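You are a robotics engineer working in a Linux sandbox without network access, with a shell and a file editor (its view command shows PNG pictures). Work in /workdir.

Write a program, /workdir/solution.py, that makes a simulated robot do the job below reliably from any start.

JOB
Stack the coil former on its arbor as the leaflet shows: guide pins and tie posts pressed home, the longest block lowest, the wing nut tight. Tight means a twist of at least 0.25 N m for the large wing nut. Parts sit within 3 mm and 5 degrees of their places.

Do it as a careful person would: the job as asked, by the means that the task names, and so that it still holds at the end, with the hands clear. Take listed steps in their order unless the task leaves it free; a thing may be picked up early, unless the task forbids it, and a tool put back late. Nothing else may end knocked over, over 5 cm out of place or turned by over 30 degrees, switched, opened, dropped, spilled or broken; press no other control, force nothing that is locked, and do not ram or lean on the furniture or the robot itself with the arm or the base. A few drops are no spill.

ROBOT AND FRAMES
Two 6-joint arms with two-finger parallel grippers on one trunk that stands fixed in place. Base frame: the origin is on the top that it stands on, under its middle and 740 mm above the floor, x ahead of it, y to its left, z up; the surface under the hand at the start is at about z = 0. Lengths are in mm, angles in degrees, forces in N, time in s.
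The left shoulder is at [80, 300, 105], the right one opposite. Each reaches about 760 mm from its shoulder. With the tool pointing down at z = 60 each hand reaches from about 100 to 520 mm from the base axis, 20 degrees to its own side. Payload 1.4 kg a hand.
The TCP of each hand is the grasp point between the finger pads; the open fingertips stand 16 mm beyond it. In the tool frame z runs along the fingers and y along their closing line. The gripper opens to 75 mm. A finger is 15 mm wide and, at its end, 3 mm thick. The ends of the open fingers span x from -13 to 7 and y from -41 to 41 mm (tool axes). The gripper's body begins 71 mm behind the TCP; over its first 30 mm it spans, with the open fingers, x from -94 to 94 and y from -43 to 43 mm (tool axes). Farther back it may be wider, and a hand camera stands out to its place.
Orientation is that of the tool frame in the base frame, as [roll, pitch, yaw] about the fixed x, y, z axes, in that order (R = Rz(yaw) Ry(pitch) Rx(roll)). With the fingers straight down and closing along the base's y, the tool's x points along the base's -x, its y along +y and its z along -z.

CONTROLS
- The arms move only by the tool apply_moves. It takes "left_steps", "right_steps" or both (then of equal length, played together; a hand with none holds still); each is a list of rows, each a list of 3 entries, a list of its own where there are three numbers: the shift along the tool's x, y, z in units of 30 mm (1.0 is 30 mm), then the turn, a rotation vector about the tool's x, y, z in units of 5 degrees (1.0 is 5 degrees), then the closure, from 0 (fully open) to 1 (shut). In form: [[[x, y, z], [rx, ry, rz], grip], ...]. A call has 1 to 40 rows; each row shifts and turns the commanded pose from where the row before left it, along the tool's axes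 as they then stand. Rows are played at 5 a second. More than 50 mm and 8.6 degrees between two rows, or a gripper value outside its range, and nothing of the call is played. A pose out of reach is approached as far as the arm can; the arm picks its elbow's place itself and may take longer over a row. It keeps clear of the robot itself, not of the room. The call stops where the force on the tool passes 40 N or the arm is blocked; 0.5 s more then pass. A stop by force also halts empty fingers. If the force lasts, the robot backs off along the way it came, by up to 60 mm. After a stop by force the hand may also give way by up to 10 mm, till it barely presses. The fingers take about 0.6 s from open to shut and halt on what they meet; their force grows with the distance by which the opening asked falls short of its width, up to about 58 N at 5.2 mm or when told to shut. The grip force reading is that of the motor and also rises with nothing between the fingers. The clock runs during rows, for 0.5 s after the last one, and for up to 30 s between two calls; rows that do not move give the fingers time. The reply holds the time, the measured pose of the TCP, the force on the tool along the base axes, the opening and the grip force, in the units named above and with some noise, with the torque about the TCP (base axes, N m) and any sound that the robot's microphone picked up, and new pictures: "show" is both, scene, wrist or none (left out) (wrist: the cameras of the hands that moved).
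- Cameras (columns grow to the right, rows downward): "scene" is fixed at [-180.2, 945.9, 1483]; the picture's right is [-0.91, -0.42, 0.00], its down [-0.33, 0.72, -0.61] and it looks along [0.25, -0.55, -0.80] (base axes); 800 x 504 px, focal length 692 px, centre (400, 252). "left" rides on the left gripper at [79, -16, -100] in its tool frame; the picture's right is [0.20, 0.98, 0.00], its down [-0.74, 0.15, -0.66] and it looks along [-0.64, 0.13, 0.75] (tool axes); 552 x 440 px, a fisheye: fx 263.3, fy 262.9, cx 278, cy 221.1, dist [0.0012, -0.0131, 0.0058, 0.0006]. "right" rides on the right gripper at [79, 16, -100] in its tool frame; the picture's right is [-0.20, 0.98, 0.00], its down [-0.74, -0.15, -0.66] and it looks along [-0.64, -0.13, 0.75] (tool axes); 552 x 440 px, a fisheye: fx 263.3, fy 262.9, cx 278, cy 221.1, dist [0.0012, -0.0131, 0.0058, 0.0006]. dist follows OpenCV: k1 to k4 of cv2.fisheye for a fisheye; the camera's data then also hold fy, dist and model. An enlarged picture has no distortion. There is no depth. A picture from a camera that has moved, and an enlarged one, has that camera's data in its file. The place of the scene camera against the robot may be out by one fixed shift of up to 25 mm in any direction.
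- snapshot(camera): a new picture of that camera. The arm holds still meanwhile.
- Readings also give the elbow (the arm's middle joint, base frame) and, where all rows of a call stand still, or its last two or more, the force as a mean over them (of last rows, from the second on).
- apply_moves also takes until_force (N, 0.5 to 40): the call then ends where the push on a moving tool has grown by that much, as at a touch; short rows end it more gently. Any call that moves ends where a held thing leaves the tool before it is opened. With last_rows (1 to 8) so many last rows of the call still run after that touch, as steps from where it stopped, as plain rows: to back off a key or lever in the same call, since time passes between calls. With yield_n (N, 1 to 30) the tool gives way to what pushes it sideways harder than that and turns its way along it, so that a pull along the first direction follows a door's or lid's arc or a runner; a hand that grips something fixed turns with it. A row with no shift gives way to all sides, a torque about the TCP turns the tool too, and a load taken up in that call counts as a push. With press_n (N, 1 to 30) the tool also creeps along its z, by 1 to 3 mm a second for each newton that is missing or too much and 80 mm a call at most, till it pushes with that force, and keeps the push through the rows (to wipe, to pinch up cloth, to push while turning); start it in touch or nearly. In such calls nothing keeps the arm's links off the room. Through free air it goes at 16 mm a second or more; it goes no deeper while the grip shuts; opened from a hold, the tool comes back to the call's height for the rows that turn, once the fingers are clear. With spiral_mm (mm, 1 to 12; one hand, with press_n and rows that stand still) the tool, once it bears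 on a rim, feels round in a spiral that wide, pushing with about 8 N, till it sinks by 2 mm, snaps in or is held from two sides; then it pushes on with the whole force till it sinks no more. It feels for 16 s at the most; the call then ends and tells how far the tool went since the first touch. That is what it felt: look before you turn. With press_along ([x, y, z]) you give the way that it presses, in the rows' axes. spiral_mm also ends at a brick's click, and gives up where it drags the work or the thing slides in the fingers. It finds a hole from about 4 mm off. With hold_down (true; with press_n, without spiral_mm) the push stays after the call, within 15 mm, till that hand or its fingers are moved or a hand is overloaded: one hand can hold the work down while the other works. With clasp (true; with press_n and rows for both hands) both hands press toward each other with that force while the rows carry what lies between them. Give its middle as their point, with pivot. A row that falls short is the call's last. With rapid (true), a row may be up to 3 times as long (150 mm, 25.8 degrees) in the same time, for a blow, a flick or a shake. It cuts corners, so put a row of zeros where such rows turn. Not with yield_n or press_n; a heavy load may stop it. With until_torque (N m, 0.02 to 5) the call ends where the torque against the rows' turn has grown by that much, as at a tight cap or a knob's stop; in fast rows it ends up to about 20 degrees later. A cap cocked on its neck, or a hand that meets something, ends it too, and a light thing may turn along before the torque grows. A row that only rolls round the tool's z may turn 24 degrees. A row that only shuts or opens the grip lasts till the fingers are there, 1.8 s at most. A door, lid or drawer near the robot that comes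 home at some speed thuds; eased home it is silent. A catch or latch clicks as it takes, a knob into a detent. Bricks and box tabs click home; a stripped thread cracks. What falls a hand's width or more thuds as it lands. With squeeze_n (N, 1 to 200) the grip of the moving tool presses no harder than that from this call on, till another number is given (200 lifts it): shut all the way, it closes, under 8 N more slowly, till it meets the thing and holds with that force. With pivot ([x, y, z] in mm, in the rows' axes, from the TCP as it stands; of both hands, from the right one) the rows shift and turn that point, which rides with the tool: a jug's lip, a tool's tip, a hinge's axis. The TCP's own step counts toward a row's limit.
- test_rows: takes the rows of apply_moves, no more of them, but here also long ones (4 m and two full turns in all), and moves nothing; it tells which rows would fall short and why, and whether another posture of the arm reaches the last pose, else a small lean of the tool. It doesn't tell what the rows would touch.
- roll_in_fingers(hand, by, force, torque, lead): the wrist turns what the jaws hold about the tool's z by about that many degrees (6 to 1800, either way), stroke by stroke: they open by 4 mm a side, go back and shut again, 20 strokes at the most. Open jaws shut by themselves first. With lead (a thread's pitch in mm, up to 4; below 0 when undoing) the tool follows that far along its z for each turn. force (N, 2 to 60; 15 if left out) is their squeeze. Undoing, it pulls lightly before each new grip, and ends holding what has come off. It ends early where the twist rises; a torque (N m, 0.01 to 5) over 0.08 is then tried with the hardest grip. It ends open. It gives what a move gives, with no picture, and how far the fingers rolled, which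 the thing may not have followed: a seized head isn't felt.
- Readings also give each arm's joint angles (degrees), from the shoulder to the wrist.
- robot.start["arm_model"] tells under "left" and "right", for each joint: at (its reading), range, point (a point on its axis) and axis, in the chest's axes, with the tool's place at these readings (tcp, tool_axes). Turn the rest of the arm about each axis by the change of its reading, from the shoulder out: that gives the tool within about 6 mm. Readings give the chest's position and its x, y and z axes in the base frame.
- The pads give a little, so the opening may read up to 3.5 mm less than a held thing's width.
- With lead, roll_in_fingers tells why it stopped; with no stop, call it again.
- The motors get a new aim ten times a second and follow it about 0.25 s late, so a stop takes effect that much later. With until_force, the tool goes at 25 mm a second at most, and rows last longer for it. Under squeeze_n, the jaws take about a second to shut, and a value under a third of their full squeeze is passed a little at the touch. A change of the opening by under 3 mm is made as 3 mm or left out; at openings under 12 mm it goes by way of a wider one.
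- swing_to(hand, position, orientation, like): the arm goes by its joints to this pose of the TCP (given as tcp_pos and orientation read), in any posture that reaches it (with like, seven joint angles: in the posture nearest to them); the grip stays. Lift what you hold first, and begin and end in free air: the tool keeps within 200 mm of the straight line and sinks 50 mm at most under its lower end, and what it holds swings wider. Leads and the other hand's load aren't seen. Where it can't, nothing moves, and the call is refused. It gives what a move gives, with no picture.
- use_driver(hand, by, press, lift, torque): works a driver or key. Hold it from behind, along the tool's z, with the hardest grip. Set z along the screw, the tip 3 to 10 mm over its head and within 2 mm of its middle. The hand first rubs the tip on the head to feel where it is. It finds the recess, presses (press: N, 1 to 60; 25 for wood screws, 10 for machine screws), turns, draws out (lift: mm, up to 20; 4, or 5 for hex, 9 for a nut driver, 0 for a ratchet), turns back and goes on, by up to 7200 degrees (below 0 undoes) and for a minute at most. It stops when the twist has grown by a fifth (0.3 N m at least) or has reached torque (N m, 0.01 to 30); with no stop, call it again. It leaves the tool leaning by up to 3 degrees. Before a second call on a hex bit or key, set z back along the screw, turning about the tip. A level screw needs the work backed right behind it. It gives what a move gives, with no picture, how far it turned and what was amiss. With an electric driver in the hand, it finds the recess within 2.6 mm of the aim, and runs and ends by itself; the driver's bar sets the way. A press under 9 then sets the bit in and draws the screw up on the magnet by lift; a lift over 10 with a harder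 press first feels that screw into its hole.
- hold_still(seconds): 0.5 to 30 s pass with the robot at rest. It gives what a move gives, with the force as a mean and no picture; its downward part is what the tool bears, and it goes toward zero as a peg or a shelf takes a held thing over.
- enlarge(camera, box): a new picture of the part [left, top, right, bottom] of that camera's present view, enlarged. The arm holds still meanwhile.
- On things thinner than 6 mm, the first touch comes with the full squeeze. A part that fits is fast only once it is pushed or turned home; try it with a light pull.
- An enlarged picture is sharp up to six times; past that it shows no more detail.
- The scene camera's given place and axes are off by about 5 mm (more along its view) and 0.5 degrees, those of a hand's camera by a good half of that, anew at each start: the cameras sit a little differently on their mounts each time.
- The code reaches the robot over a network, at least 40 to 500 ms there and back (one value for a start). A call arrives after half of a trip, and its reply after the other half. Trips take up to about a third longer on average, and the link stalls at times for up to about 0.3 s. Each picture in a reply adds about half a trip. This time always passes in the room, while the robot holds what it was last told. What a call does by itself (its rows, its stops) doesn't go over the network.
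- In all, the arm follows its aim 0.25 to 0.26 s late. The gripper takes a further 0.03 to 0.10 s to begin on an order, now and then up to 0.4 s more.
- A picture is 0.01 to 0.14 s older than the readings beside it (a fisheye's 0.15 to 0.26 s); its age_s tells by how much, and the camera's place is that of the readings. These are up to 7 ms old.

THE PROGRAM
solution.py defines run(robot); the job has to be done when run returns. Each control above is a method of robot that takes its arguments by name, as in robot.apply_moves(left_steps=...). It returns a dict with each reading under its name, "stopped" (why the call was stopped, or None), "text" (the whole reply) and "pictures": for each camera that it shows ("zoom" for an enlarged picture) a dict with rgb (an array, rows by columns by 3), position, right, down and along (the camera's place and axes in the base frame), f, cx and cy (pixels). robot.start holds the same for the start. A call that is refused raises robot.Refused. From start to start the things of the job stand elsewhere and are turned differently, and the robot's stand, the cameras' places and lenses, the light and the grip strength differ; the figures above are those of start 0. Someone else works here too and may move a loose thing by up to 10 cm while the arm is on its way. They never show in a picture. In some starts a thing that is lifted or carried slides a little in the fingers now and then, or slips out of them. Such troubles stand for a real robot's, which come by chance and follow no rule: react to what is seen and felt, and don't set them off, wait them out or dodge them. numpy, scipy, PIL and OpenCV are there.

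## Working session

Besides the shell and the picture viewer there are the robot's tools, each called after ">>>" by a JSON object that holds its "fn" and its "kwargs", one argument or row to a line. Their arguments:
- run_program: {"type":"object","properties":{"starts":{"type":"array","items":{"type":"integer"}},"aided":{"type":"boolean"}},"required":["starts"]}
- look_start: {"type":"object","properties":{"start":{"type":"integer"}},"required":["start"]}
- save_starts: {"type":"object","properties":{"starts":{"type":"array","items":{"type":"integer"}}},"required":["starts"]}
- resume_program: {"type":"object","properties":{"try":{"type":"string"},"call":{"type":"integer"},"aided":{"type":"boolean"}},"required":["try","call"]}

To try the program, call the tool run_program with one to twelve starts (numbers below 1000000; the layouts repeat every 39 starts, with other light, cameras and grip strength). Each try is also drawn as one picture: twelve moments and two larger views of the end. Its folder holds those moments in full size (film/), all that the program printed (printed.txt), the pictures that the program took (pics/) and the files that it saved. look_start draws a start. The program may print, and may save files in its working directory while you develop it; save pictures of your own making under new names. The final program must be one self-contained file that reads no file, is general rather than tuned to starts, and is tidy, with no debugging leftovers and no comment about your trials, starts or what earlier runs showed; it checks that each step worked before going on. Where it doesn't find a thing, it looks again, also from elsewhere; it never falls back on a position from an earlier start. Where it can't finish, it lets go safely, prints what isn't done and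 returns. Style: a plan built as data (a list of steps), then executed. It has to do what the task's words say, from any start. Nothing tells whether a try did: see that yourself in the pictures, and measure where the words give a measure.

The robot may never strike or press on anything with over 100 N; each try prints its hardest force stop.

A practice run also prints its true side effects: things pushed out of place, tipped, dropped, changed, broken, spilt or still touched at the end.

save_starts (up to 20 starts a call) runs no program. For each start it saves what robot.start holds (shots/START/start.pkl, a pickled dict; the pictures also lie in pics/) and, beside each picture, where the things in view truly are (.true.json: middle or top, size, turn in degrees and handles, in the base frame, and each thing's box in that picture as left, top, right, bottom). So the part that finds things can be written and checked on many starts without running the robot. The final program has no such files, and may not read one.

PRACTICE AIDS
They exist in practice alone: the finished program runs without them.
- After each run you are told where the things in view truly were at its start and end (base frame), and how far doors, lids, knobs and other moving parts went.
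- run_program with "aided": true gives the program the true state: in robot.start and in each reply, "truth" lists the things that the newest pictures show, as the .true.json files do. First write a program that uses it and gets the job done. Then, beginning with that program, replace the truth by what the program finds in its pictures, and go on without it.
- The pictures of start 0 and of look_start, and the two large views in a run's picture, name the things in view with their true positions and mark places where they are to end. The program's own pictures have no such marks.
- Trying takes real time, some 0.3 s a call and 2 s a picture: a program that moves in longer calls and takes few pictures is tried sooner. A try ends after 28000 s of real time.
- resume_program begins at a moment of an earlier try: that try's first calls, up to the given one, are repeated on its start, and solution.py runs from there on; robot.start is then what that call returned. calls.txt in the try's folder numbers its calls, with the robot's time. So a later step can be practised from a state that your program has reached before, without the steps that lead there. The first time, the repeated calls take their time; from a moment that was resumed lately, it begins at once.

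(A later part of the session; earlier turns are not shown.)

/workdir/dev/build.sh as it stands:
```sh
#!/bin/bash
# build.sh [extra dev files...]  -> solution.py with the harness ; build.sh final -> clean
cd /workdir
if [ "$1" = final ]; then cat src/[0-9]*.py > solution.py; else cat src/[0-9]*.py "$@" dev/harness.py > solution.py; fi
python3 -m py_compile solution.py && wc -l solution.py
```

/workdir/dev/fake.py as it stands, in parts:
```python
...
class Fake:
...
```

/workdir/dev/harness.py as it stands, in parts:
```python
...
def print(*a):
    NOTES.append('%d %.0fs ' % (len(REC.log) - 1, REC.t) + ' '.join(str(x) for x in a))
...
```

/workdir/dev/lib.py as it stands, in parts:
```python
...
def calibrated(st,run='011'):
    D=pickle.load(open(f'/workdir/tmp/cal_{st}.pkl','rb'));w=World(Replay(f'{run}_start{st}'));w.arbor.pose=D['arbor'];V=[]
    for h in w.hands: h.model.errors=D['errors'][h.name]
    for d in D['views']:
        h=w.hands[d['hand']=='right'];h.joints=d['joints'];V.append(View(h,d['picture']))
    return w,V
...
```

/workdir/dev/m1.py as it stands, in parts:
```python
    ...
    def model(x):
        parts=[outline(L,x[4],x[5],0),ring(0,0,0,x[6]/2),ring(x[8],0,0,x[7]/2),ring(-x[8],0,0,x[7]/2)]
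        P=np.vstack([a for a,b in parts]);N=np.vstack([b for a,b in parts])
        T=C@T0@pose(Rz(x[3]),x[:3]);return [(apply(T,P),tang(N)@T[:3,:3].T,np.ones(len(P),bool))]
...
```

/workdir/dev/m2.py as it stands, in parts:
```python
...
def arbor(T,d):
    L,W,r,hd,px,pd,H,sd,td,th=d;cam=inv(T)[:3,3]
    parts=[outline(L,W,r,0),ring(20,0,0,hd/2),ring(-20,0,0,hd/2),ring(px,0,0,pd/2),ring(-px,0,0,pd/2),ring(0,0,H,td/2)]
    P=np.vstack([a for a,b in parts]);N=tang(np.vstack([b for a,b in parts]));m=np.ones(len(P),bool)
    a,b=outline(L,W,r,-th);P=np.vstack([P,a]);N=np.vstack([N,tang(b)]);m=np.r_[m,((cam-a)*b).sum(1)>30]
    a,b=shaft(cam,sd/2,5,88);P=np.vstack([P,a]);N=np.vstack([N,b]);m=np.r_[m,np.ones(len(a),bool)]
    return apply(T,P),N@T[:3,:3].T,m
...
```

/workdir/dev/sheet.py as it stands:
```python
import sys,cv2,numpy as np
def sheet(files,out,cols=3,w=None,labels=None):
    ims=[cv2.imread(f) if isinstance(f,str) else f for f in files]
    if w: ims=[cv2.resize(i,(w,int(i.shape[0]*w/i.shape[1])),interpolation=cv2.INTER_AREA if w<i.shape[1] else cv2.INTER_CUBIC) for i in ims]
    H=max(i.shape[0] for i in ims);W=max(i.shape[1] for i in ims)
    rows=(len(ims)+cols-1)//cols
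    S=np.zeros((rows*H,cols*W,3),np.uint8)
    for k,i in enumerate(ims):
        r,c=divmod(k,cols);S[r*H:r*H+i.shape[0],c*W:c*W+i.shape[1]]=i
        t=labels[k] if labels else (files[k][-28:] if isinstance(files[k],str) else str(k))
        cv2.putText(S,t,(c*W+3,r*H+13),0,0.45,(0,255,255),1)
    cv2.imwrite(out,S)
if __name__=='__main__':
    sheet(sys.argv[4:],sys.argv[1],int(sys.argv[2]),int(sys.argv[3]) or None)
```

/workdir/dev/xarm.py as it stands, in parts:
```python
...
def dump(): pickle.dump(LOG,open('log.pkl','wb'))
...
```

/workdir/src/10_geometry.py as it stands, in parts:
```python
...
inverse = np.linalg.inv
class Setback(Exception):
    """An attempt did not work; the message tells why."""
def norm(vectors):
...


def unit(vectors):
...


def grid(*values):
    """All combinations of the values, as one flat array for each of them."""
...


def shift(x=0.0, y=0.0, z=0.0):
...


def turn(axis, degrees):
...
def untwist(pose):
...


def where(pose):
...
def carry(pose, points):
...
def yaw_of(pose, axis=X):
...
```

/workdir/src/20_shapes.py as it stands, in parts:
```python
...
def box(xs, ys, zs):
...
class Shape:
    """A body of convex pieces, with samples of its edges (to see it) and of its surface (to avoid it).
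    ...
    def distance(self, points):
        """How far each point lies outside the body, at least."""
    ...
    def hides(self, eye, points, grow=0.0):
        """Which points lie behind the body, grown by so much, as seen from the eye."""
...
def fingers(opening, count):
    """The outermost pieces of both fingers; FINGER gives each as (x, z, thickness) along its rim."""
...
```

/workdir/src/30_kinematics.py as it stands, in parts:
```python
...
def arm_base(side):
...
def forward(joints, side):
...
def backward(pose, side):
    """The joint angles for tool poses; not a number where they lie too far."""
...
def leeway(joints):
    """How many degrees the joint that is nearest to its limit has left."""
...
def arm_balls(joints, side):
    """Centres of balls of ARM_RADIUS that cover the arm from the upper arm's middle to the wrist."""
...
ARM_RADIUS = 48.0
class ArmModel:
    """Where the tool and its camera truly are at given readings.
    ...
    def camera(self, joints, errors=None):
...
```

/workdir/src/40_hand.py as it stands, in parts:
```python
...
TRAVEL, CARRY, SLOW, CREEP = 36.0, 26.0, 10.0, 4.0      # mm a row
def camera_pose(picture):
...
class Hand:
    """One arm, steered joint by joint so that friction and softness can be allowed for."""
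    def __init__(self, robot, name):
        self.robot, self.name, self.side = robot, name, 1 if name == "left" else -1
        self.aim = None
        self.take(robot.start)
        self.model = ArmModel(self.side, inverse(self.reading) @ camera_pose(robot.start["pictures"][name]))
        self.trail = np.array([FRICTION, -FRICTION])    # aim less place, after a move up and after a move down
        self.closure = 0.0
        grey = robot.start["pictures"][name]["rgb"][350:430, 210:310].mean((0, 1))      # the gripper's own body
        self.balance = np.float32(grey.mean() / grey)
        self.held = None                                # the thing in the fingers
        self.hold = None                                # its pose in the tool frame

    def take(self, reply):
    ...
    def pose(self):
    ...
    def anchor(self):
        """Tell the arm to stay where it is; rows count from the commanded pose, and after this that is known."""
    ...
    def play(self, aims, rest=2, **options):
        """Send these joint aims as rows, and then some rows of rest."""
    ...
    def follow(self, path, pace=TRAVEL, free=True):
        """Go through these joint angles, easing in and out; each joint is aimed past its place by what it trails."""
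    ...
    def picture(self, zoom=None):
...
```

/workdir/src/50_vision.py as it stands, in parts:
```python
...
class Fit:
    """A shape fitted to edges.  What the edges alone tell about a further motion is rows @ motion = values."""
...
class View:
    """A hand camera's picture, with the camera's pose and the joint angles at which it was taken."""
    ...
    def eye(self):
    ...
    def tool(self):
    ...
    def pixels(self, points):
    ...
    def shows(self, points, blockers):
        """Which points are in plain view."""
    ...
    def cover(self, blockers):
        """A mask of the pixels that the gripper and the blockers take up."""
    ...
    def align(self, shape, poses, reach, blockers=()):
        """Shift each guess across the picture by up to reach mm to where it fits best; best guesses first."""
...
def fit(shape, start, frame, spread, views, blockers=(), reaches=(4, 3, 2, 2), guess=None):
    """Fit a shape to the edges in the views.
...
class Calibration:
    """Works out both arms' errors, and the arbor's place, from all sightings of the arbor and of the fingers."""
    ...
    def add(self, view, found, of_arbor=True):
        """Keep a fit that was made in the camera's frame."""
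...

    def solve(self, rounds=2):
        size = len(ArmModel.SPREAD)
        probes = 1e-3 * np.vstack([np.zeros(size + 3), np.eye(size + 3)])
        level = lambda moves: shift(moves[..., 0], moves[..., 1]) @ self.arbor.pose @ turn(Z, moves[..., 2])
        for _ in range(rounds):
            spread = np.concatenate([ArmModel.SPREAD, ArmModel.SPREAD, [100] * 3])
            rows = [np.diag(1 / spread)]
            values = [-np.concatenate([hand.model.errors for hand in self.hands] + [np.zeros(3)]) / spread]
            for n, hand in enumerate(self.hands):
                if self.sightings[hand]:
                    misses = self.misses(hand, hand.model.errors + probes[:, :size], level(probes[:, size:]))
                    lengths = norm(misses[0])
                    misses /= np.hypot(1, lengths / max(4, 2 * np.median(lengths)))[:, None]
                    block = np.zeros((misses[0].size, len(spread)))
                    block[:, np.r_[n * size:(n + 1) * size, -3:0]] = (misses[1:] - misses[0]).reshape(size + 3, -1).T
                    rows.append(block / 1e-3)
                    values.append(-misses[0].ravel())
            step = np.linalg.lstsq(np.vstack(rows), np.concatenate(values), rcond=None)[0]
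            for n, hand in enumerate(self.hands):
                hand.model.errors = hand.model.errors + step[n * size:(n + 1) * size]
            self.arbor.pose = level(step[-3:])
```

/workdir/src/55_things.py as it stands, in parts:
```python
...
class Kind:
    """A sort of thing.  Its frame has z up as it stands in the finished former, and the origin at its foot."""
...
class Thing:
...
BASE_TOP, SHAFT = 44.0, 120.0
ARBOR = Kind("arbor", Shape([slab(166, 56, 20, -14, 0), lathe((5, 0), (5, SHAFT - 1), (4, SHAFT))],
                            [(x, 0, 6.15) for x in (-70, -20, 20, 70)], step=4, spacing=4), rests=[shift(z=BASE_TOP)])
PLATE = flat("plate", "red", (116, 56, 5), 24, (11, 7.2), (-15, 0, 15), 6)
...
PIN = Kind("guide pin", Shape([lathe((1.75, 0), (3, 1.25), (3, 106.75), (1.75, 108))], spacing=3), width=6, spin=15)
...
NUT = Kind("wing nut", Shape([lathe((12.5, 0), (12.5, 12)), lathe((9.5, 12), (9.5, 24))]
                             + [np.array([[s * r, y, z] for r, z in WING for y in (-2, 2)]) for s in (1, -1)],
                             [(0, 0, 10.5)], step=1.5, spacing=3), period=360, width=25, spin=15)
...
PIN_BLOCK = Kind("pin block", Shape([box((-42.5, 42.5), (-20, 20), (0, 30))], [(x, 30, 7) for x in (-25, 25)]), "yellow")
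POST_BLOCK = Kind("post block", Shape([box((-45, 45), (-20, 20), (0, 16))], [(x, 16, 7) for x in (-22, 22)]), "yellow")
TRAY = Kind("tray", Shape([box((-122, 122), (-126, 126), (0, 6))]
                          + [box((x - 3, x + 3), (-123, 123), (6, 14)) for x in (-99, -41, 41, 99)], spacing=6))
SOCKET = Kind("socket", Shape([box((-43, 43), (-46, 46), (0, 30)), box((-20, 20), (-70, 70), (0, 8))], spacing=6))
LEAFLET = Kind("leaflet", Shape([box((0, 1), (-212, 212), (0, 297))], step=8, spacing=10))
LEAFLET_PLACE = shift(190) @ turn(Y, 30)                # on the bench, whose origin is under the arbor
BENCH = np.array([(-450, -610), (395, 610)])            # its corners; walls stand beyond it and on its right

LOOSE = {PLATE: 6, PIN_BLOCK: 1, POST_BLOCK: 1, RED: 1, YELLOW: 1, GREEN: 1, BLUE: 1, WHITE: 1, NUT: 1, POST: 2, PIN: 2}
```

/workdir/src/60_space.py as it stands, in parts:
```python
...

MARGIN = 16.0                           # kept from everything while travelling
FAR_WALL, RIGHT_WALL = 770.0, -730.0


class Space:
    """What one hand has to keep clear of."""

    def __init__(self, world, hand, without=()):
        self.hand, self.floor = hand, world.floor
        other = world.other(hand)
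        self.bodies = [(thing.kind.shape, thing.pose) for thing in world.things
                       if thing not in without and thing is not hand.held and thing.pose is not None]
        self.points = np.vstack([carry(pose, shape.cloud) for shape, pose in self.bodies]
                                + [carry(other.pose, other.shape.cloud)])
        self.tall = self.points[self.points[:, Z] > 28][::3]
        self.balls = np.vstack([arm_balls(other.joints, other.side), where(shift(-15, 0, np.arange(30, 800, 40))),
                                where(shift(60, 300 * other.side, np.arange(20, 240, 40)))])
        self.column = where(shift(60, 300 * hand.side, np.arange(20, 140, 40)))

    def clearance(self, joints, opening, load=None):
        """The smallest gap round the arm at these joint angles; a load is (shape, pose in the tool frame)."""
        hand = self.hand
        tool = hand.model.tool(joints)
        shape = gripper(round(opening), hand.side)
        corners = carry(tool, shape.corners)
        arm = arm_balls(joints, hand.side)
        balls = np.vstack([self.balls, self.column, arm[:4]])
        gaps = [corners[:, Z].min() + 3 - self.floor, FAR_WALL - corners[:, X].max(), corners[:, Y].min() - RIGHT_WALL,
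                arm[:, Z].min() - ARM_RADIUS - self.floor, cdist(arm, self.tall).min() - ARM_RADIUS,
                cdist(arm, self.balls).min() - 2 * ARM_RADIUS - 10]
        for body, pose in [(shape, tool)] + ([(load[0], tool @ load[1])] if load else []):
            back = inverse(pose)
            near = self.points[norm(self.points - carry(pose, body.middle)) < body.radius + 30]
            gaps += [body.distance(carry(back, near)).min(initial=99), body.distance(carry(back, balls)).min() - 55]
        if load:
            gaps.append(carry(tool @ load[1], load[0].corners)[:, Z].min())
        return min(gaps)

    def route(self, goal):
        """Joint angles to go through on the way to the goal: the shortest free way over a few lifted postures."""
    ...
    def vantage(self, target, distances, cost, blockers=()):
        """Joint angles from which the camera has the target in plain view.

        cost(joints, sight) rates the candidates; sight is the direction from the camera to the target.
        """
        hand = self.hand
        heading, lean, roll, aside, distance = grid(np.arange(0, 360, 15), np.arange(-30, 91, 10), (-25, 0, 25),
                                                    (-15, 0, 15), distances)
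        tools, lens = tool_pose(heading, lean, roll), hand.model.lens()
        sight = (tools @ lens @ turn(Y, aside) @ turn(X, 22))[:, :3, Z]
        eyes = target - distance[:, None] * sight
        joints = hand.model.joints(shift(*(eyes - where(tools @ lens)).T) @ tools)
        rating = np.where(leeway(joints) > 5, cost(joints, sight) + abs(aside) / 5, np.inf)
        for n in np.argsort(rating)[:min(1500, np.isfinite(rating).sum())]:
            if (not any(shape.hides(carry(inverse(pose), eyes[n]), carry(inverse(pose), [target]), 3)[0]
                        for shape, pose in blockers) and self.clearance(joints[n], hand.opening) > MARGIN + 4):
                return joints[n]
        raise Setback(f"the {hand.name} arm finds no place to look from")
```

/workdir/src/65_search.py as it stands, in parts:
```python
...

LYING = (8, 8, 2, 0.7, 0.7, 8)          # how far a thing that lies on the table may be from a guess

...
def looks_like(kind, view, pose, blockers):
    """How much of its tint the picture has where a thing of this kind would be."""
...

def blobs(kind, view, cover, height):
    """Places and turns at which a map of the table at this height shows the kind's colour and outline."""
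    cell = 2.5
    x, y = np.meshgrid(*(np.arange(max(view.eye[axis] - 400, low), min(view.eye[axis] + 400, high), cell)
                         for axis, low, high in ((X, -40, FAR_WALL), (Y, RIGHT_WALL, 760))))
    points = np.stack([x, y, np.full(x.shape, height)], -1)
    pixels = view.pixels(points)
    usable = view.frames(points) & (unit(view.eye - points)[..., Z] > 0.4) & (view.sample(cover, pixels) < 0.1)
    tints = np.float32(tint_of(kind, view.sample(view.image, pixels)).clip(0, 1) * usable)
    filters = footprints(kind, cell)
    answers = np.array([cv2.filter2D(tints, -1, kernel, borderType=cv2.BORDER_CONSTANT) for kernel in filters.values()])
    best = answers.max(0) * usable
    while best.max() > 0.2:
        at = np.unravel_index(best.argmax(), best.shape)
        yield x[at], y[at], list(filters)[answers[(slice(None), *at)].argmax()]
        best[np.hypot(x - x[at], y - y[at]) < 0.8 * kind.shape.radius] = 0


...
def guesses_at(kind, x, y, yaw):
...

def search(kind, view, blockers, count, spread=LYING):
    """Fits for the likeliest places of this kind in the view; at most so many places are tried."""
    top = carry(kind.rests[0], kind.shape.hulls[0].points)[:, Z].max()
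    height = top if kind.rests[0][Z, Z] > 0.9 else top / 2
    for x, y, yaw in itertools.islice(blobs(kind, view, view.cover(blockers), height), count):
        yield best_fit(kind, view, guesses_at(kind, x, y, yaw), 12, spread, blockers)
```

```bash
cd /workdir; cat > tmp/a.py <<'E'
exec(open('dev/lib.py').read())
from scipy.optimize import minimize
# refine wood block sizes by support over many views
def sup(shape,pose,V,bl):
    s=[]
    for v in V:
        if norm(v.eye-where(pose))<380:
            F=fit(shape,pose,pose,(3,3,1.5,.5,.5,3),[v],bl)
            if F.seen>.8: s.append(F.support)
    return np.mean(s)
D=[]
for st in(129,130,131):
    w,V=calibrated(st);B=w.arbor.pose@turn(Z,90-180*(yaw_of(w.arbor.pose)>0))@shift(z=-44)
    bl=[(ARBOR.shape,w.arbor.pose,2),(SOCKET.shape,B,2)]
    P=B@shift(-105,-55,0)@turn(Z,90);F=fit(POST_BLOCK.shape,P,P,(6,6,1,.5,.5,6),V,bl,(8,6,4,3,2));print(untwist(inverse(B)@F.pose),F.support);D.append((F.pose,V,bl))
for L,W,H,hx in((90,40,16,22),(90,40,16,25),(90,36,16,25),(90,40,20,25),(90,36,20,25),(90,34,20,25),(90,36,18,25),(94,36,20,25),(90,36,22,25),(90,32,20,25)):
    S=Shape([box((-L/2,L/2),(-W/2,W/2),(0,H))],[(x,H,7) for x in(-hx,hx)])
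    print(L,W,H,hx,np.array([sup(S,*d) for d in D]))
E
python3 tmp/a.py
```

```text
[-104.99  -54.9    -4.82   -0.27   -0.93   90.03] 0.5538525269262634
[-105.58  -55.14   -3.99    0.47    0.28   89.96] 0.5437342304457528
[-104.8   -54.95   -4.45   -0.65   -1.06   90.4 ] 0.5655940594059405
90 40 16 22 [0.68 0.72 0.72]
90 40 16 25 [0.86 0.91 0.89]
90 36 16 25 [0.61 0.63 0.64]
90 40 20 25 [0.72 0.78 0.7 ]
90 36 20 25 [0.61 0.51 0.58]
90 34 20 25 [0.54 0.45 0.52]
90 36 18 25 [0.61 0.58 0.6 ]
94 36 20 25 [0.44 0.39 0.45]
90 36 22 25 [0.54 0.51 0.56]
90 32 20 25 [0.49 0.49 0.45]
```

```bash
cd /workdir; sed -i 's/\[(x, 16, 7) for x in (-22, 22)\]/[(x, 16, 7) for x in (-25, 25)]/' src/55_things.py; cat > dev/e7.py <<'E'

def run(robot):
    H=[Hand(robot,n) for n in('left','right')];out={}
    for h in H:
        h.anchor();q=np.array([0,-5,85,65,100,20.]);h.follow([q-3]);h.follow([q],SLOW);D=[]
        def step(d):
            h.play([h.aim+d],rest=1);D.append(np.r_[h.aim,backward(h.reading,h.side)])
        step(0);step(0)
        for i in range(16): step(.07)
        for i in range(16): step(-.2)
        for i in range(10): step(np.array([0,.4,0,0,0,0]))
        out[h.name]=np.array(D)
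    pickle.dump(out,open('d.pkl','wb'))
E
dev/build.sh dev/e7.py
```

```text
1099 solution.py
```

>>> {"fn": "run_program", "kwargs": {
  "starts": [129]
}}

```text
start 129: the program ran to its end; ended at 131 s after 94 calls; force stops 0; side effects: none; picture: runs/012_start129/film.png
truly, at the start (base frame, mm): cheek plate middle [261.0, 375.0, 17.0], turned 12.0 degrees; red former block middle [420.0, -423.0, 6.0], turned 166.0 degrees; cheek plate middle [279.0, 289.0, 17.0], turned 12.0 degrees; yellow former block middle [472.0, -293.0, 6.0], turned 81.0 degrees; cheek plate middle [297.0, 203.0, 17.0], turned 12.0 degrees; green former block middle [455.0, -127.0, 6.0], turned 128.0 degrees; cheek plate middle [398.0, 404.0, 17.0], turned 12.0 degrees; blue former block middle [210.0, -171.0, 6.0], turned 130.0 degrees; cheek plate middle [416.0, 318.0, 17.0], turned 12.0 degrees; white former block middle [317.0, -232.0, 6.0], turned 153.0 degrees; cheek plate middle [434.0, 232.0, 17.0], turned 12.0 degrees; guide pin middle [318.0, -155.0, 59.0], turned -67.0 degrees; guide pin middle [364.0, -135.0, 59.0], turned -67.0 degrees; brass tie post middle [329.0, 65.0, 6.0], turned -138.0 degrees; large wing nut middle [468.0, 92.0, 11.0], turned -37.0 degrees; ribbed plate rest middle [348.0, 304.0, 7.0], turned -78.0 degrees
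truly, at the end (base frame, mm): cheek plate middle [261.0, 375.0, 17.0], turned 12.0 degrees; red former block middle [420.0, -423.0, 6.0], turned 166.0 degrees; cheek plate middle [279.0, 289.0, 17.0], turned 12.0 degrees; yellow former block middle [472.0, -293.0, 6.0], turned 81.0 degrees; cheek plate middle [297.0, 203.0, 17.0], turned 12.0 degrees; green former block middle [455.0, -127.0, 6.0], turned 128.0 degrees; cheek plate middle [398.0, 404.0, 17.0], turned 12.0 degrees; cheek plate middle [416.0, 318.0, 17.0], turned 12.0 degrees; cheek plate middle [434.0, 232.0, 17.0], turned 12.0 degrees; brass tie post middle [329.0, 65.0, 6.0], turned -138.0 degrees; brass tie post middle [219.0, -8.0, 7.0], turned -92.0 degrees; large wing nut middle [468.0, 92.0, 11.0], turned -37.0 degrees; ribbed plate rest middle [348.0, 304.0, 7.0], turned -78.0 degrees; former arbor middle [385.0, 15.0, 86.0], turned -90.0 degrees; post block middle [280.0, -40.0, 8.0], turned -90.0 degrees; former leaflet middle [659.0, -32.0, 133.0], turned -93.0 degrees
 | wall 100 cpu 0
```

```bash
cd /workdir; python3 - <<'E'
import pickle,numpy as np
np.set_printoptions(precision=2,suppress=True,linewidth=250)
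D=pickle.load(open('runs/012_start129/d.pkl','rb'))
for k,d in D.items():
    print(k,'trail0',d[0,:6]-d[0,6:])
    for j in range(6): print(j+1,' '.join('%d'%round(100*x) for x in d[:,6+j]-d[0,6+j]))
E
```

```text
left trail0 [0.61 0.63 0.35 1.06 0.97 0.76]
1 0 0 18 18 48 57 72 97 99 97 95 97 122 126 126 135 146 146 150 153 128 120 127 113 76 67 49 35 -18 -59 -55 -90 -127 -126 -125 -121 -123 -120 -121 -114 -124 -115 -117 -119
2 0 0 19 19 21 20 19 45 43 48 48 48 76 76 84 73 99 100 111 103 97 97 103 106 98 95 92 78 57 12 13 -31 -65 -63 -62 -55 -54 -33 -32 44 112 157 157 183
3 0 0 -16 -16 13 14 72 71 73 72 72 72 69 73 63 110 97 97 93 101 110 111 102 89 69 63 39 26 -11 -22 -68 -55 -96 -99 -97 -106 -105 -112 -111 -124 -163 -159 -159 -158
4 0 0 46 46 57 59 61 92 93 128 128 128 153 149 161 149 157 156 183 174 166 165 173 169 164 148 146 117 87 23 34 22 -22 -20 -31 -29 -32 -23 -28 -25 -22 -26 -26 -31
5 0 0 19 19 48 53 67 102 103 94 93 94 137 140 137 143 140 141 146 151 139 135 147 139 134 128 106 97 37 -3 -4 -43 -80 -76 -73 -70 -71 -66 -77 -77 -78 -74 -75 -73
6 0 0 18 18 44 51 69 86 87 104 102 104 127 131 149 146 143 160 163 163 158 151 141 135 71 75 53 29 16 -37 -33 -71 -104 -111 -113 -109 -111 -103 -105 -116 -108 -114 -116 -113
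right trail0 [0.4  0.96 0.33 1.08 0.84 0.69]
1 0 0 11 18 25 31 38 56 50 76 74 74 83 81 81 87 89 101 109 89 76 72 78 72 66 37 17 -18 -37 -51 -66 -69 -113 -133 -132 -130 -135 -133 -131 -129 -133 -130 -124 -133
2 0 0 1 -2 42 45 50 50 55 71 71 103 116 116 116 144 143 160 161 155 164 164 166 157 148 118 74 82 73 58 51 26 -36 -80 -79 -79 -54 -54 14 37 123 148 201 221
3 0 0 29 34 41 37 31 43 69 83 83 77 73 73 73 77 76 73 76 78 70 67 63 73 77 71 47 9 10 -33 -73 -105 -90 -94 -92 -88 -98 -98 -99 -102 -95 -91 -104 -95
4 0 0 2 -3 46 51 59 57 59 60 60 99 138 138 138 132 135 154 157 156 155 156 160 148 149 151 128 134 121 117 112 85 39 -22 -34 -38 -32 -31 -31 -29 -36 -42 -28 -37
5 0 0 0 20 25 38 55 56 55 80 79 85 98 97 97 106 107 111 129 115 113 111 114 115 102 98 84 50 21 -2 -23 -22 -73 -84 -81 -79 -79 -78 -70 -72 -80 -75 -71 -79
6 0 0 9 5 26 32 31 40 35 47 45 101 112 110 110 112 114 116 131 122 119 116 121 114 92 76 47 30 18 0 -7 -37 -70 -104 -107 -105 -104 -102 -99 -101 -108 -100 -99 -110
```

```bash
cd /workdir
python3 - <<'E'
import re
p='src/60_space.py';s=open(p).read()
s=s.replace('''MARGIN = 16.0                           # kept from everything while travelling
FAR_WALL, RIGHT_WALL = 770.0, -730.0
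''','''MARGIN = 16.0                           # kept from everything while travelling
REST = np.array([0, -35, 105, 75, 90, 0.0])             # joint angles of an arm that waits
''')
s=s.replace('''    """What one hand has to keep clear of."""

    def __init__(self, world, hand, without=()):
        self.hand, self.floor = hand, world.floor
        other = world.other(hand)
        self.bodies = [(thing.kind.shape, thing.pose) for thing in world.things
                       if thing not in without and thing is not hand.held and thing.pose is not None]
        self.points = np.vstack([carry(pose, shape.cloud) for shape, pose in self.bodies]
                                + [carry(other.pose, other.shape.cloud)])
        self.tall = self.points[self.points[:, Z] > 28][::3]
        self.balls = np.vstack([arm_balls(other.joints, other.side), where(shift(-15, 0, np.arange(30, 800, 40))),
''','''    """What one hand has to keep clear of, with the other arm as it stands or at the given joint angles."""

    def __init__(self, world, hand, without=(), others=None):
        self.hand, self.floor, self.bench = hand, world.floor, world.bench
        other = world.other(hand)
        others = other.joints if others is None else others
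        self.points = np.vstack([carry(pose, shape.cloud) for shape, pose, _ in world.bodies(without)]
                                + [carry(other.model.tool(others), other.shape.cloud)])
        self.tall = self.points[self.points[:, Z] > 28][::3]
        self.balls = np.vstack([arm_balls(others, other.side), where(shift(-15, 0, np.arange(30, 800, 40))),
''')
s=s.replace('''        gaps = [corners[:, Z].min() + 3 - self.floor, FAR_WALL - corners[:, X].max(), corners[:, Y].min() - RIGHT_WALL,
                arm[:, Z].min() - ARM_RADIUS - self.floor, cdist(arm, self.tall).min() - ARM_RADIUS,
                cdist(arm, self.balls).min() - 2 * ARM_RADIUS - 10]
''','''        gaps = [corners[:, Z].min() + 3 - self.floor, arm[:, Z].min() - ARM_RADIUS - self.floor,
                self.bench[1, X] - corners[:, X].max(),
                min(corners[:, Y].min(), arm[:, Y].min() - ARM_RADIUS) - self.bench[0, Y],
                cdist(arm, self.tall).min(initial=999) - ARM_RADIUS, cdist(arm, self.balls).min() - 2 * ARM_RADIUS - 10]
''')
s=s.replace('''        joints = hand.model.joints(shift(*(eyes - where(tools @ lens)).T) @ tools)
        rating = np.where(leeway(joints) > 5, cost(joints, sight) + abs(aside) / 5, np.inf)
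        for n in np.argsort(rating)[:min(1500, np.isfinite(rating).sum())]:
            if (not any(shape.hides(carry(inverse(pose), eyes[n]), carry(inverse(pose), [target]), 3)[0]
                        for shape, pose in blockers) and self.clearance(joints[n], hand.opening) > MARGIN + 4):
                return joints[n]
''','''        tools = shift(*(eyes - where(tools @ lens)).T) @ tools
        joints = hand.model.joints(tools)
        lowest = (tools[:, Z, :3] @ hand.shape.corners.T).min(1) + tools[:, Z, 3]
        possible = np.flatnonzero((leeway(joints) > 5) & (lowest > self.floor + MARGIN))
        for shape, pose, grow in blockers:
            back = inverse(pose)
            possible = possible[~shape.hides(carry(back, target), carry(back, eyes[possible]), grow)]
        for n in possible[np.argsort((cost(joints, sight) + abs(aside) / 5)[possible])][:1500]:
            if self.clearance(joints[n], hand.opening) > MARGIN + 4:
                return joints[n]
''')
open(p,'w').write(s)

p='src/65_search.py';s=open(p).read()
s=s.replace("LYING = (8, 8, 2, 0.7, 0.7, 8) ","LYING = (6, 6, 1, 0.7, 0.7, 8) ")
s=s.replace("def blobs(kind, view, cover, height):","def blobs(kind, view, cover, height, bench):")
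s=s.replace("for axis, low, high in ((X, -40, FAR_WALL), (Y, RIGHT_WALL, 760))))","for axis, (low, high) in enumerate(bench.T)))")
s=s[:s.index("def search(")]+'''def search(kind, view, blockers, bench, count, spread=LYING):
    """Fits for the likeliest places of this kind in the view; at most so many places are tried."""
    top = carry(kind.rests[0], kind.shape.hulls[0].points)[:, Z].max()
    height = top if kind.rests[0][Z, Z] > 0.9 else top / 2
    for x, y, yaw in itertools.islice(blobs(kind, view, view.cover(blockers), height, bench), count):
        yield best_fit(kind, view, guesses_at(kind, x, y, yaw), 12, spread, blockers)


'''
open(p,'w').write(s)

p='src/55_things.py';s=open(p).read()
s=s[:s.index('TRAY = Kind')]+'''RIBS = Kind("plate's rest", Shape([box((-70, 70), (-44, 44), (-14, -8))]
                                  + [box((x - 3, x + 3), (-44, 44), (-8, 0)) for x in (-29, 29)]))
'''+s[s.index('SOCKET = Kind'):]
s=s.replace("box((-43, 43), (-46, 46), (0, 30)), box((-20, 20), (-70, 70), (0, 8))","box((-46, 46), (-43, 43), (-44, -14)), box((-70, 70), (-20, 20), (-44, -36))")
s=s.replace('''LEAFLET_PLACE = shift(190) @ turn(Y, 30)                # on the bench, whose origin is under the arbor
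BENCH = np.array([(-450, -610), (395, 610)])            # its corners; walls stand beyond it and on its right
''','''BENCH = np.array([(-450, -612), (395, 612)])            # its corners, from the arbor; walls stand ahead and right
''')
open(p,'w').write(s)

p='src/40_hand.py';s=open(p).read()
s=s.replace('''        self.take(robot.start)
''','''        self.take(robot.start)
        self.first_picture = robot.start["pictures"][name]
''').replace('camera_pose(robot.start["pictures"][name]))','camera_pose(self.first_picture))').replace('''grey = robot.start["pictures"][name]["rgb"][350:430, 210:310].mean((0, 1))      # the gripper's own body''','''grey = self.first_picture["rgb"][350:430, 210:310].mean((0, 1))                 # the gripper's own body''')
open(p,'w').write(s)

p='src/50_vision.py';s=open(p).read()
s=s.replace('''    def solve(self, rounds=2):
''','''    def solve(self, rounds=2, freedom=100.0):
        """Improve the errors; the arbor's place may change by about so much with them."""
''').replace("[100] * 3])","[freedom] * 3])")
open(p,'w').write(s)
E
cat > src/70_world.py <<'E'
# ------------------------------------------------------------------------------------------------------- world

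UNSEEN = Kind("unseen", Shape([box((280, 430), (-260, 260), (110, BASE_TOP + SHAFT)),     # arbor and leaflet
                               box((530, 570), (-450, 450), (110, 260))], step=20, spacing=20))


def steepness(sight):
    return np.degrees(np.arcsin(-sight[..., Z]))


class World:
    """The two hands and all that is known about the table."""

    def __init__(self, robot):
        self.hands = [Hand(robot, "left"), Hand(robot, "right")]
        self.arbor = Thing(ARBOR)
        self.things = [self.arbor, Thing(UNSEEN, np.eye(4))]
        self.things += [Thing(kind) for kind, count in LOOSE.items() for _ in range(count)]
        self.bench = np.array([(-60.0, -420.0), (680.0, 420.0)])
        self.floor = 120.0              # the hands stay above this until the table has been looked over
        self.calibration = Calibration(self.hands, self.arbor)

    def other(self, hand):
        return self.hands[hand is self.hands[0]]

    def all(self, kind):
        return [thing for thing in self.things if thing.kind is kind]

    def lost(self, kind):
        return [thing for thing in self.all(kind) if thing.pose is None]

    def bodies(self, without=()):
        """All that stands or lies somewhere, as (shape, pose, allowance)."""
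        held = [hand.held for hand in self.hands]
        bodies = [(thing.kind.shape, thing.pose, 0.3 if thing.placed or thing is self.arbor else 2.0)
                  for thing in self.things if thing.pose is not None and thing not in (*without, *held)]
        return bodies + ([] if self.arbor.pose is None else [(SOCKET.shape, self.arbor.pose, -0.5)])

    def blockers(self, hand, without=()):
        """All that may hide something from this hand's camera."""
        loads = [(each.held.kind.shape, each.pose @ each.hold, 1.5) for each in self.hands
                 if each.held not in (None, *without)]
        return self.bodies(without) + loads + [(self.other(hand).shape, self.other(hand).pose, 2.0)]

    def go(self, hand, joints, without=()):
        if abs(joints - hand.joints).max() > 2:
            hand.follow(Space(self, hand, without).route(joints), CARRY if hand.held else TRAVEL)

    def look_at(self, hand, target, distances, cost, blockers=()):
        self.go(hand, Space(self, hand).vantage(np.asarray(target, float), distances, cost, blockers))
        return View(hand, hand.picture())

    def closeup(self, hand, point, span):
        """An enlarged view of about so many mm round a point."""
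        whole = View(hand, hand.first_picture)
        half = np.clip(span / 2 / norm(point - whole.eye) * whole.picture["f"], 46, 150)
        centre = np.clip(whole.pixels(point), half, np.array(whole.image.shape[1::-1]) - half)
        return View(hand, hand.picture(np.concatenate([centre - half, centre + half]).round().astype(int).tolist()))

    # -- getting to know the arms

    def sight_fingers(self, view):
        """Learn from the open fingers how the camera sits on its mount."""
        shape = Shape(fingers(view.hand.opening, 2), step=2)
        guesses = [shift(*view.pose[:3, Z] * depth) @ view.tool for depth in range(-8, 9, 2)]
        found = max((fit(shape, view.tool, view.pose, ArmModel.SPREAD[9:15], [view], None, guess=guess)
                     for guess in view.align(shape, guesses, 6, None)[:3]), key=lambda found: found.support)
        if found.support > 0.3:
            self.calibration.add(view, found, of_arbor=False)

    def sight_arbor(self, view, start, doubt, blockers=()):
        """Fit the arbor in the camera's frame; the camera's place and aim are in doubt by so many degrees."""
        tilts = np.linspace(-doubt, doubt, 5 if doubt > 2 else 3 if doubt > 0.5 else 1) * (doubt > 0.5)
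        guesses = [start @ turn(X, a) @ turn(Y, b) @ turn(Z, c) for a in tilts for b in tilts for c in tilts[::2]]
        spread = doubt * np.array([4, 4, 4, 1, 1, 1])
        return max((fit(ARBOR.shape, start, view.pose, spread, [view], blockers, guess=guess)
                    for guess in view.align(ARBOR.shape, guesses, 2 + 7 * doubt, blockers)[:6]),
                   key=lambda found: found.support, default=Fit(start, 0.0, 0.0))

    def find_arbor(self, hand):
        for y in (0, 130, -130, 260, -260, 60, -60):
            view = self.look_at(hand, (360, y, 80), (330, 370, 410, 450),
                                lambda joints, sight: abs(steepness(sight) - 48) + 0.1 * norm(joints - REST))
            for rough in search(ARBOR, view, [], self.bench, 5, (20, 20, 15, 4, 4, 6)):
                if rough.support > 0.4:
                    level = shift(*where(rough.pose)[:2], BASE_TOP) @ turn(Z, yaw_of(rough.pose) % 180)
                    found = self.sight_arbor(view, level, 5)
                    if found.support > 0.72 and found.seen > 0.6:
                        self.arbor.pose = level
                        self.calibration.add(view, found)
                        self.calibration.solve(4)
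                        return view
        raise Setback("the arbor was not found")

    def calibrate(self, hand, views):
        """Look at the arbor from postures as unlike as can be, and correct the arm's model by what is seen."""
        def cost(joints, sight):
            unlike = cdist(joints * weights, np.array([REST] + [view.joints for view in views]) * weights).min(1)
            return np.maximum(abs(steepness(sight) - 42) - 17, 0) * 5 - unlike

        weights = np.array([1, 1, 0.8, 0.6, 0.8, 0.4])
        for _ in range(12):
            self.bench = BENCH + where(self.arbor.pose)[:2]
            views.append(self.look_at(hand, carry(self.arbor.pose, (0, 0, 45)), (230, 280, 330), cost))
            known = sum(of_arbor for _, of_arbor, *_ in self.calibration.sightings[hand])
            found = self.sight_arbor(views[-1], self.arbor.pose, (6, 4, 3, 2, 1.5, 1)[min(known, 5)])
            if found.support > 0.7:
                self.calibration.add(views[-1], found)
                self.sight_fingers(views[-1])
                self.calibration.solve(3)
                if known >= 6:
                    return views
        raise Setback(f"the {hand.name} camera does not make out the arbor")

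    def get_ready(self):
        """Calibrate both arms, and find the leaflet, which leans back behind the arbor."""
        left, right = self.hands
        for hand in self.hands:
            hand.anchor()
            self.sight_fingers(View(hand, hand.first_picture))
        self.go(right, REST)
        views = self.calibrate(left, [self.find_arbor(left)])
        self.go(left, REST)
        views += self.calibrate(right, [])
        self.things.remove(self.all(UNSEEN)[0])
        for view in views:
            view.pose = view.hand.model.camera(view.joints)
        starts = [shift(*where(self.arbor.pose)[:2]) @ shift(x, y) @ turn(Y, 30)
                  for x in (170, 190, 210) for y in range(-75, 76, 25)]
        fits = [fit(LEAFLET.shape, start, shift(*where(start)), (20, 20, 1, 0.3, 1, 5), views, self.bodies(),
                    (12, 10, 7, 4, 2)) for start in starts]
        self.things.append(Thing(LEAFLET, max(fits, key=lambda found: found.support).pose))

    # -- finding the loose things

    def locate(self, kind, pose, view, blockers, spread=LYING):
        """The pose of a thing that should be near this pose, if the view bears that out."""
        middle = shift(*carry(pose, kind.shape.middle))
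        guesses = [middle @ turn(Z, by) @ inverse(middle) @ pose for by in (-4, 0, 4)]
        if kind is NUT:
            guesses += guesses_at(kind, *where(middle)[:2], 0)
        found = best_fit(kind, view, guesses, 6, spread, blockers, 6 if kind is NUT else 2)
        if found.support > 0.55 and found.seen > 0.5 and looks_like(kind, view, found.pose, blockers) > 0.2:
            return found
        return None

    def locate_pin(self, pose, view, blockers):
        """Likewise for a pin that stands in its block, where it may lean a little."""
        neck = pose @ shift(z=20)
        guesses = [neck @ turn(X, a) @ turn(Y, b) @ shift(z=-20) for a in (-2.5, 0, 2.5) for b in (-2.5, 0, 2.5)]
        found = max((fit(PIN.shape, pose, neck, (1.5, 1.5, 1, 2.5, 2.5, 0.01), [view], blockers, guess=guess)
                     for guess in view.align(PIN.shape, guesses, 3, blockers)[:3]),
                    key=lambda found: found.support, default=Fit(pose, 0.0, 0.0))
        return found if found.support > 0.55 else None

    def spot(self, kind, view):
        """Give lost things of this kind a place where the view, and a closer one, show them."""
        hand = view.hand
        for rough in search(kind, view, self.blockers(hand), self.bench, len(self.lost(kind)) + 2):
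            blockers = self.blockers(hand)
            middle = carry(rough.pose, kind.shape.middle)
            if (not self.lost(kind) or rough.support < 0.4 or rough.seen < 0.6
                    or looks_like(kind, view, rough.pose, blockers) < 0.2
                    or min(shape.distance(carry(inverse(pose), [middle]))[0] for shape, pose, _ in blockers) < 3):
                continue
            if kind.shape.radius < 30 or rough.support < 0.8:
                found = self.locate(kind, rough.pose, self.closeup(hand, middle, 60 + 2 * kind.shape.radius), blockers)
            else:
                found = rough
            if found:
                self.lost(kind)[0].pose = found.pose
                if kind is PLATE and found.pose[Z, 3] > 7:
                    self.things.append(Thing(RIBS, found.pose))

    def spot_pins(self, view):
        """Give lost pins a place where they stand in their block."""
        block = self.all(PIN_BLOCK)[0].pose
        for x in (-25, 25):
            pose = block @ shift(x, 0, 5)
            taken = any(pin.pose is not None and norm(where(pin.pose) - where(pose)) < 10 for pin in self.all(PIN))
            blockers = self.blockers(view.hand)
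            if self.lost(PIN) and not taken and view.shows(carry(pose, [(0, 0, 40), (0, 0, 108)]), blockers).all():
                found = self.locate_pin(pose, self.closeup(view.hand, carry(pose, (0, 0, 65)), 150), blockers)
                if found:
                    self.lost(PIN)[0].pose = found.pose

    def survey(self, near):
        """Look the table over, from this point outward, until every loose thing has been found."""
        x, y = grid(*(np.arange(low + 30, high - 20, 40) for low, high in self.bench.T))
        cells = np.column_stack([x, y, np.full(len(x), 10)])
        reach = np.min([norm(cells - arm_base(side)) for side in (1, -1)], 0)
        cells = cells[(reach > 90) & (reach < 680) & (cells[:, X] > 20)]
        for steep in (62, 50, 72):
            unseen = np.ones(len(cells), bool)
            while unseen.any():
                crowd = (cdist(cells, cells[unseen]) < 170).sum(1)
                best = np.argmax(np.where(unseen, np.sqrt(crowd) - norm(cells - near) / 90, -np.inf))
                hand = self.hands[int(cells[best, Y] < 0)]
                unseen &= norm(cells - cells[best]) > 60
                try:
                    self.go(self.other(hand), REST)
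                    view = self.look_at(hand, cells[best], (260, 300, 340, 380, 420), lambda joints, sight: (
                        abs(steepness(sight) - steep) + 0.1 * norm(joints - hand.joints)))
                except Setback:
                    continue
                for kind in LOOSE:
                    if kind is PIN and not self.lost(PIN_BLOCK):
                        self.spot_pins(view)
                    if self.lost(kind) and (kind is not PIN or self.floor == 0):
                        self.spot(kind, view)
                if not any(self.lost(kind) for kind in LOOSE):
                    self.floor = 0.0
                    return
                ring = cells[:, None] + [(40, 0, 0), (-40, 0, 0), (0, 40, 0), (0, -40, 0)]
                clear = view.shows(ring.reshape(-1, 3), []).reshape(-1, 4).all(1)
                unseen &= ~(clear & (unit(view.eye - cells)[:, Z] > 0.65))
        self.floor = min(self.floor, 120.0 * bool(self.lost(PIN_BLOCK)))


E
cat > dev/e8.py <<'E'

def _wrap(cls,name,after):
    f=getattr(cls,name)
    def g(s,*a,**k):
        r=f(s,*a,**k);after(s,r,*a,**k);return r
    setattr(cls,name,g)
_bf=best_fit
def best_fit(kind,view,guesses,reach,*a,**k):
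    F=_bf(kind,view,guesses,reach,*a,**k)
    if reach==6: print('locate',kind.name,carry(F.pose,kind.shape.middle).round(),round(F.support,2),round(F.seen,2),round(float(looks_like(kind,view,F.pose,a[1])),2))
    return F
_wrap(World,'locate_pin',lambda s,r,*a:print('pin',r and round(r.support,2)))
def run(robot):
    global W
    W=w=World(robot);w.get_ready();print('ready',where(w.arbor.pose),untwist(inverse(shift(*where(w.arbor.pose)[:2]))@w.all(LEAFLET)[0].pose))
    w.survey(where(w.arbor.pose))
    pickle.dump(dict(things=[(t.kind.name,t.pose) for t in w.things],errors=[h.model.errors for h in w.hands]),open('world.pkl','wb'))
    print('lost',[t.kind.name for t in w.things if t.pose is None])
E
dev/build.sh dev/e8.py; cat > tmp/a.py <<'E'
exec(open('dev/lib.py').read());exec(open('dev/fake.py').read())
print(where(forward(REST,1)),forward(REST,1)[:3,Z])
for n in(0,5,9,14,20,33):
    w=World(Fake(n));l,r=w.hands
    print(n,where(l.pose),where(r.pose),[round(Space(w,h).clearance(h.joints,75)) for h in w.hands],Space(w,r).clearance(REST,75))
    w.go(r,REST)
    for y in (0,130,-130,260,-260):
        try: w.look_at(l,(360,y,80),(330,370,410,450),lambda joints, sight: abs(steepness(sight) - 48) + 0.1 * norm(joints - REST))
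        except Setback as e: print(y,e)
E
python3 tmp/a.py
```

```text
1229 solution.py
[239.72 300.   239.84] [ 0.57  0.   -0.82]
0 [397.7 294.6 118.4] [ 397.3 -293.5  124.7] [-15, -9] 49.18097014697304
5 [397.2 294.4 114. ] [ 397.7 -295.1  121.2] [-19, -12] 49.18097014697304
9 [397.  293.9 114.1] [ 398.3 -294.1  121.7] [-19, -12] 49.18097014697304
14 [396.8 293.9 113.8] [ 398.3 -294.1  121.3] [-20, -12] 49.18097014697304
20 [397.7 293.6 114.9] [ 397.6 -294.8  121.8] [-19, -12] 49.18097014697304
33 [396.7 294.3 114.6] [ 397.7 -295.1  121.6] [-19, -12] 49.18097014697304
```

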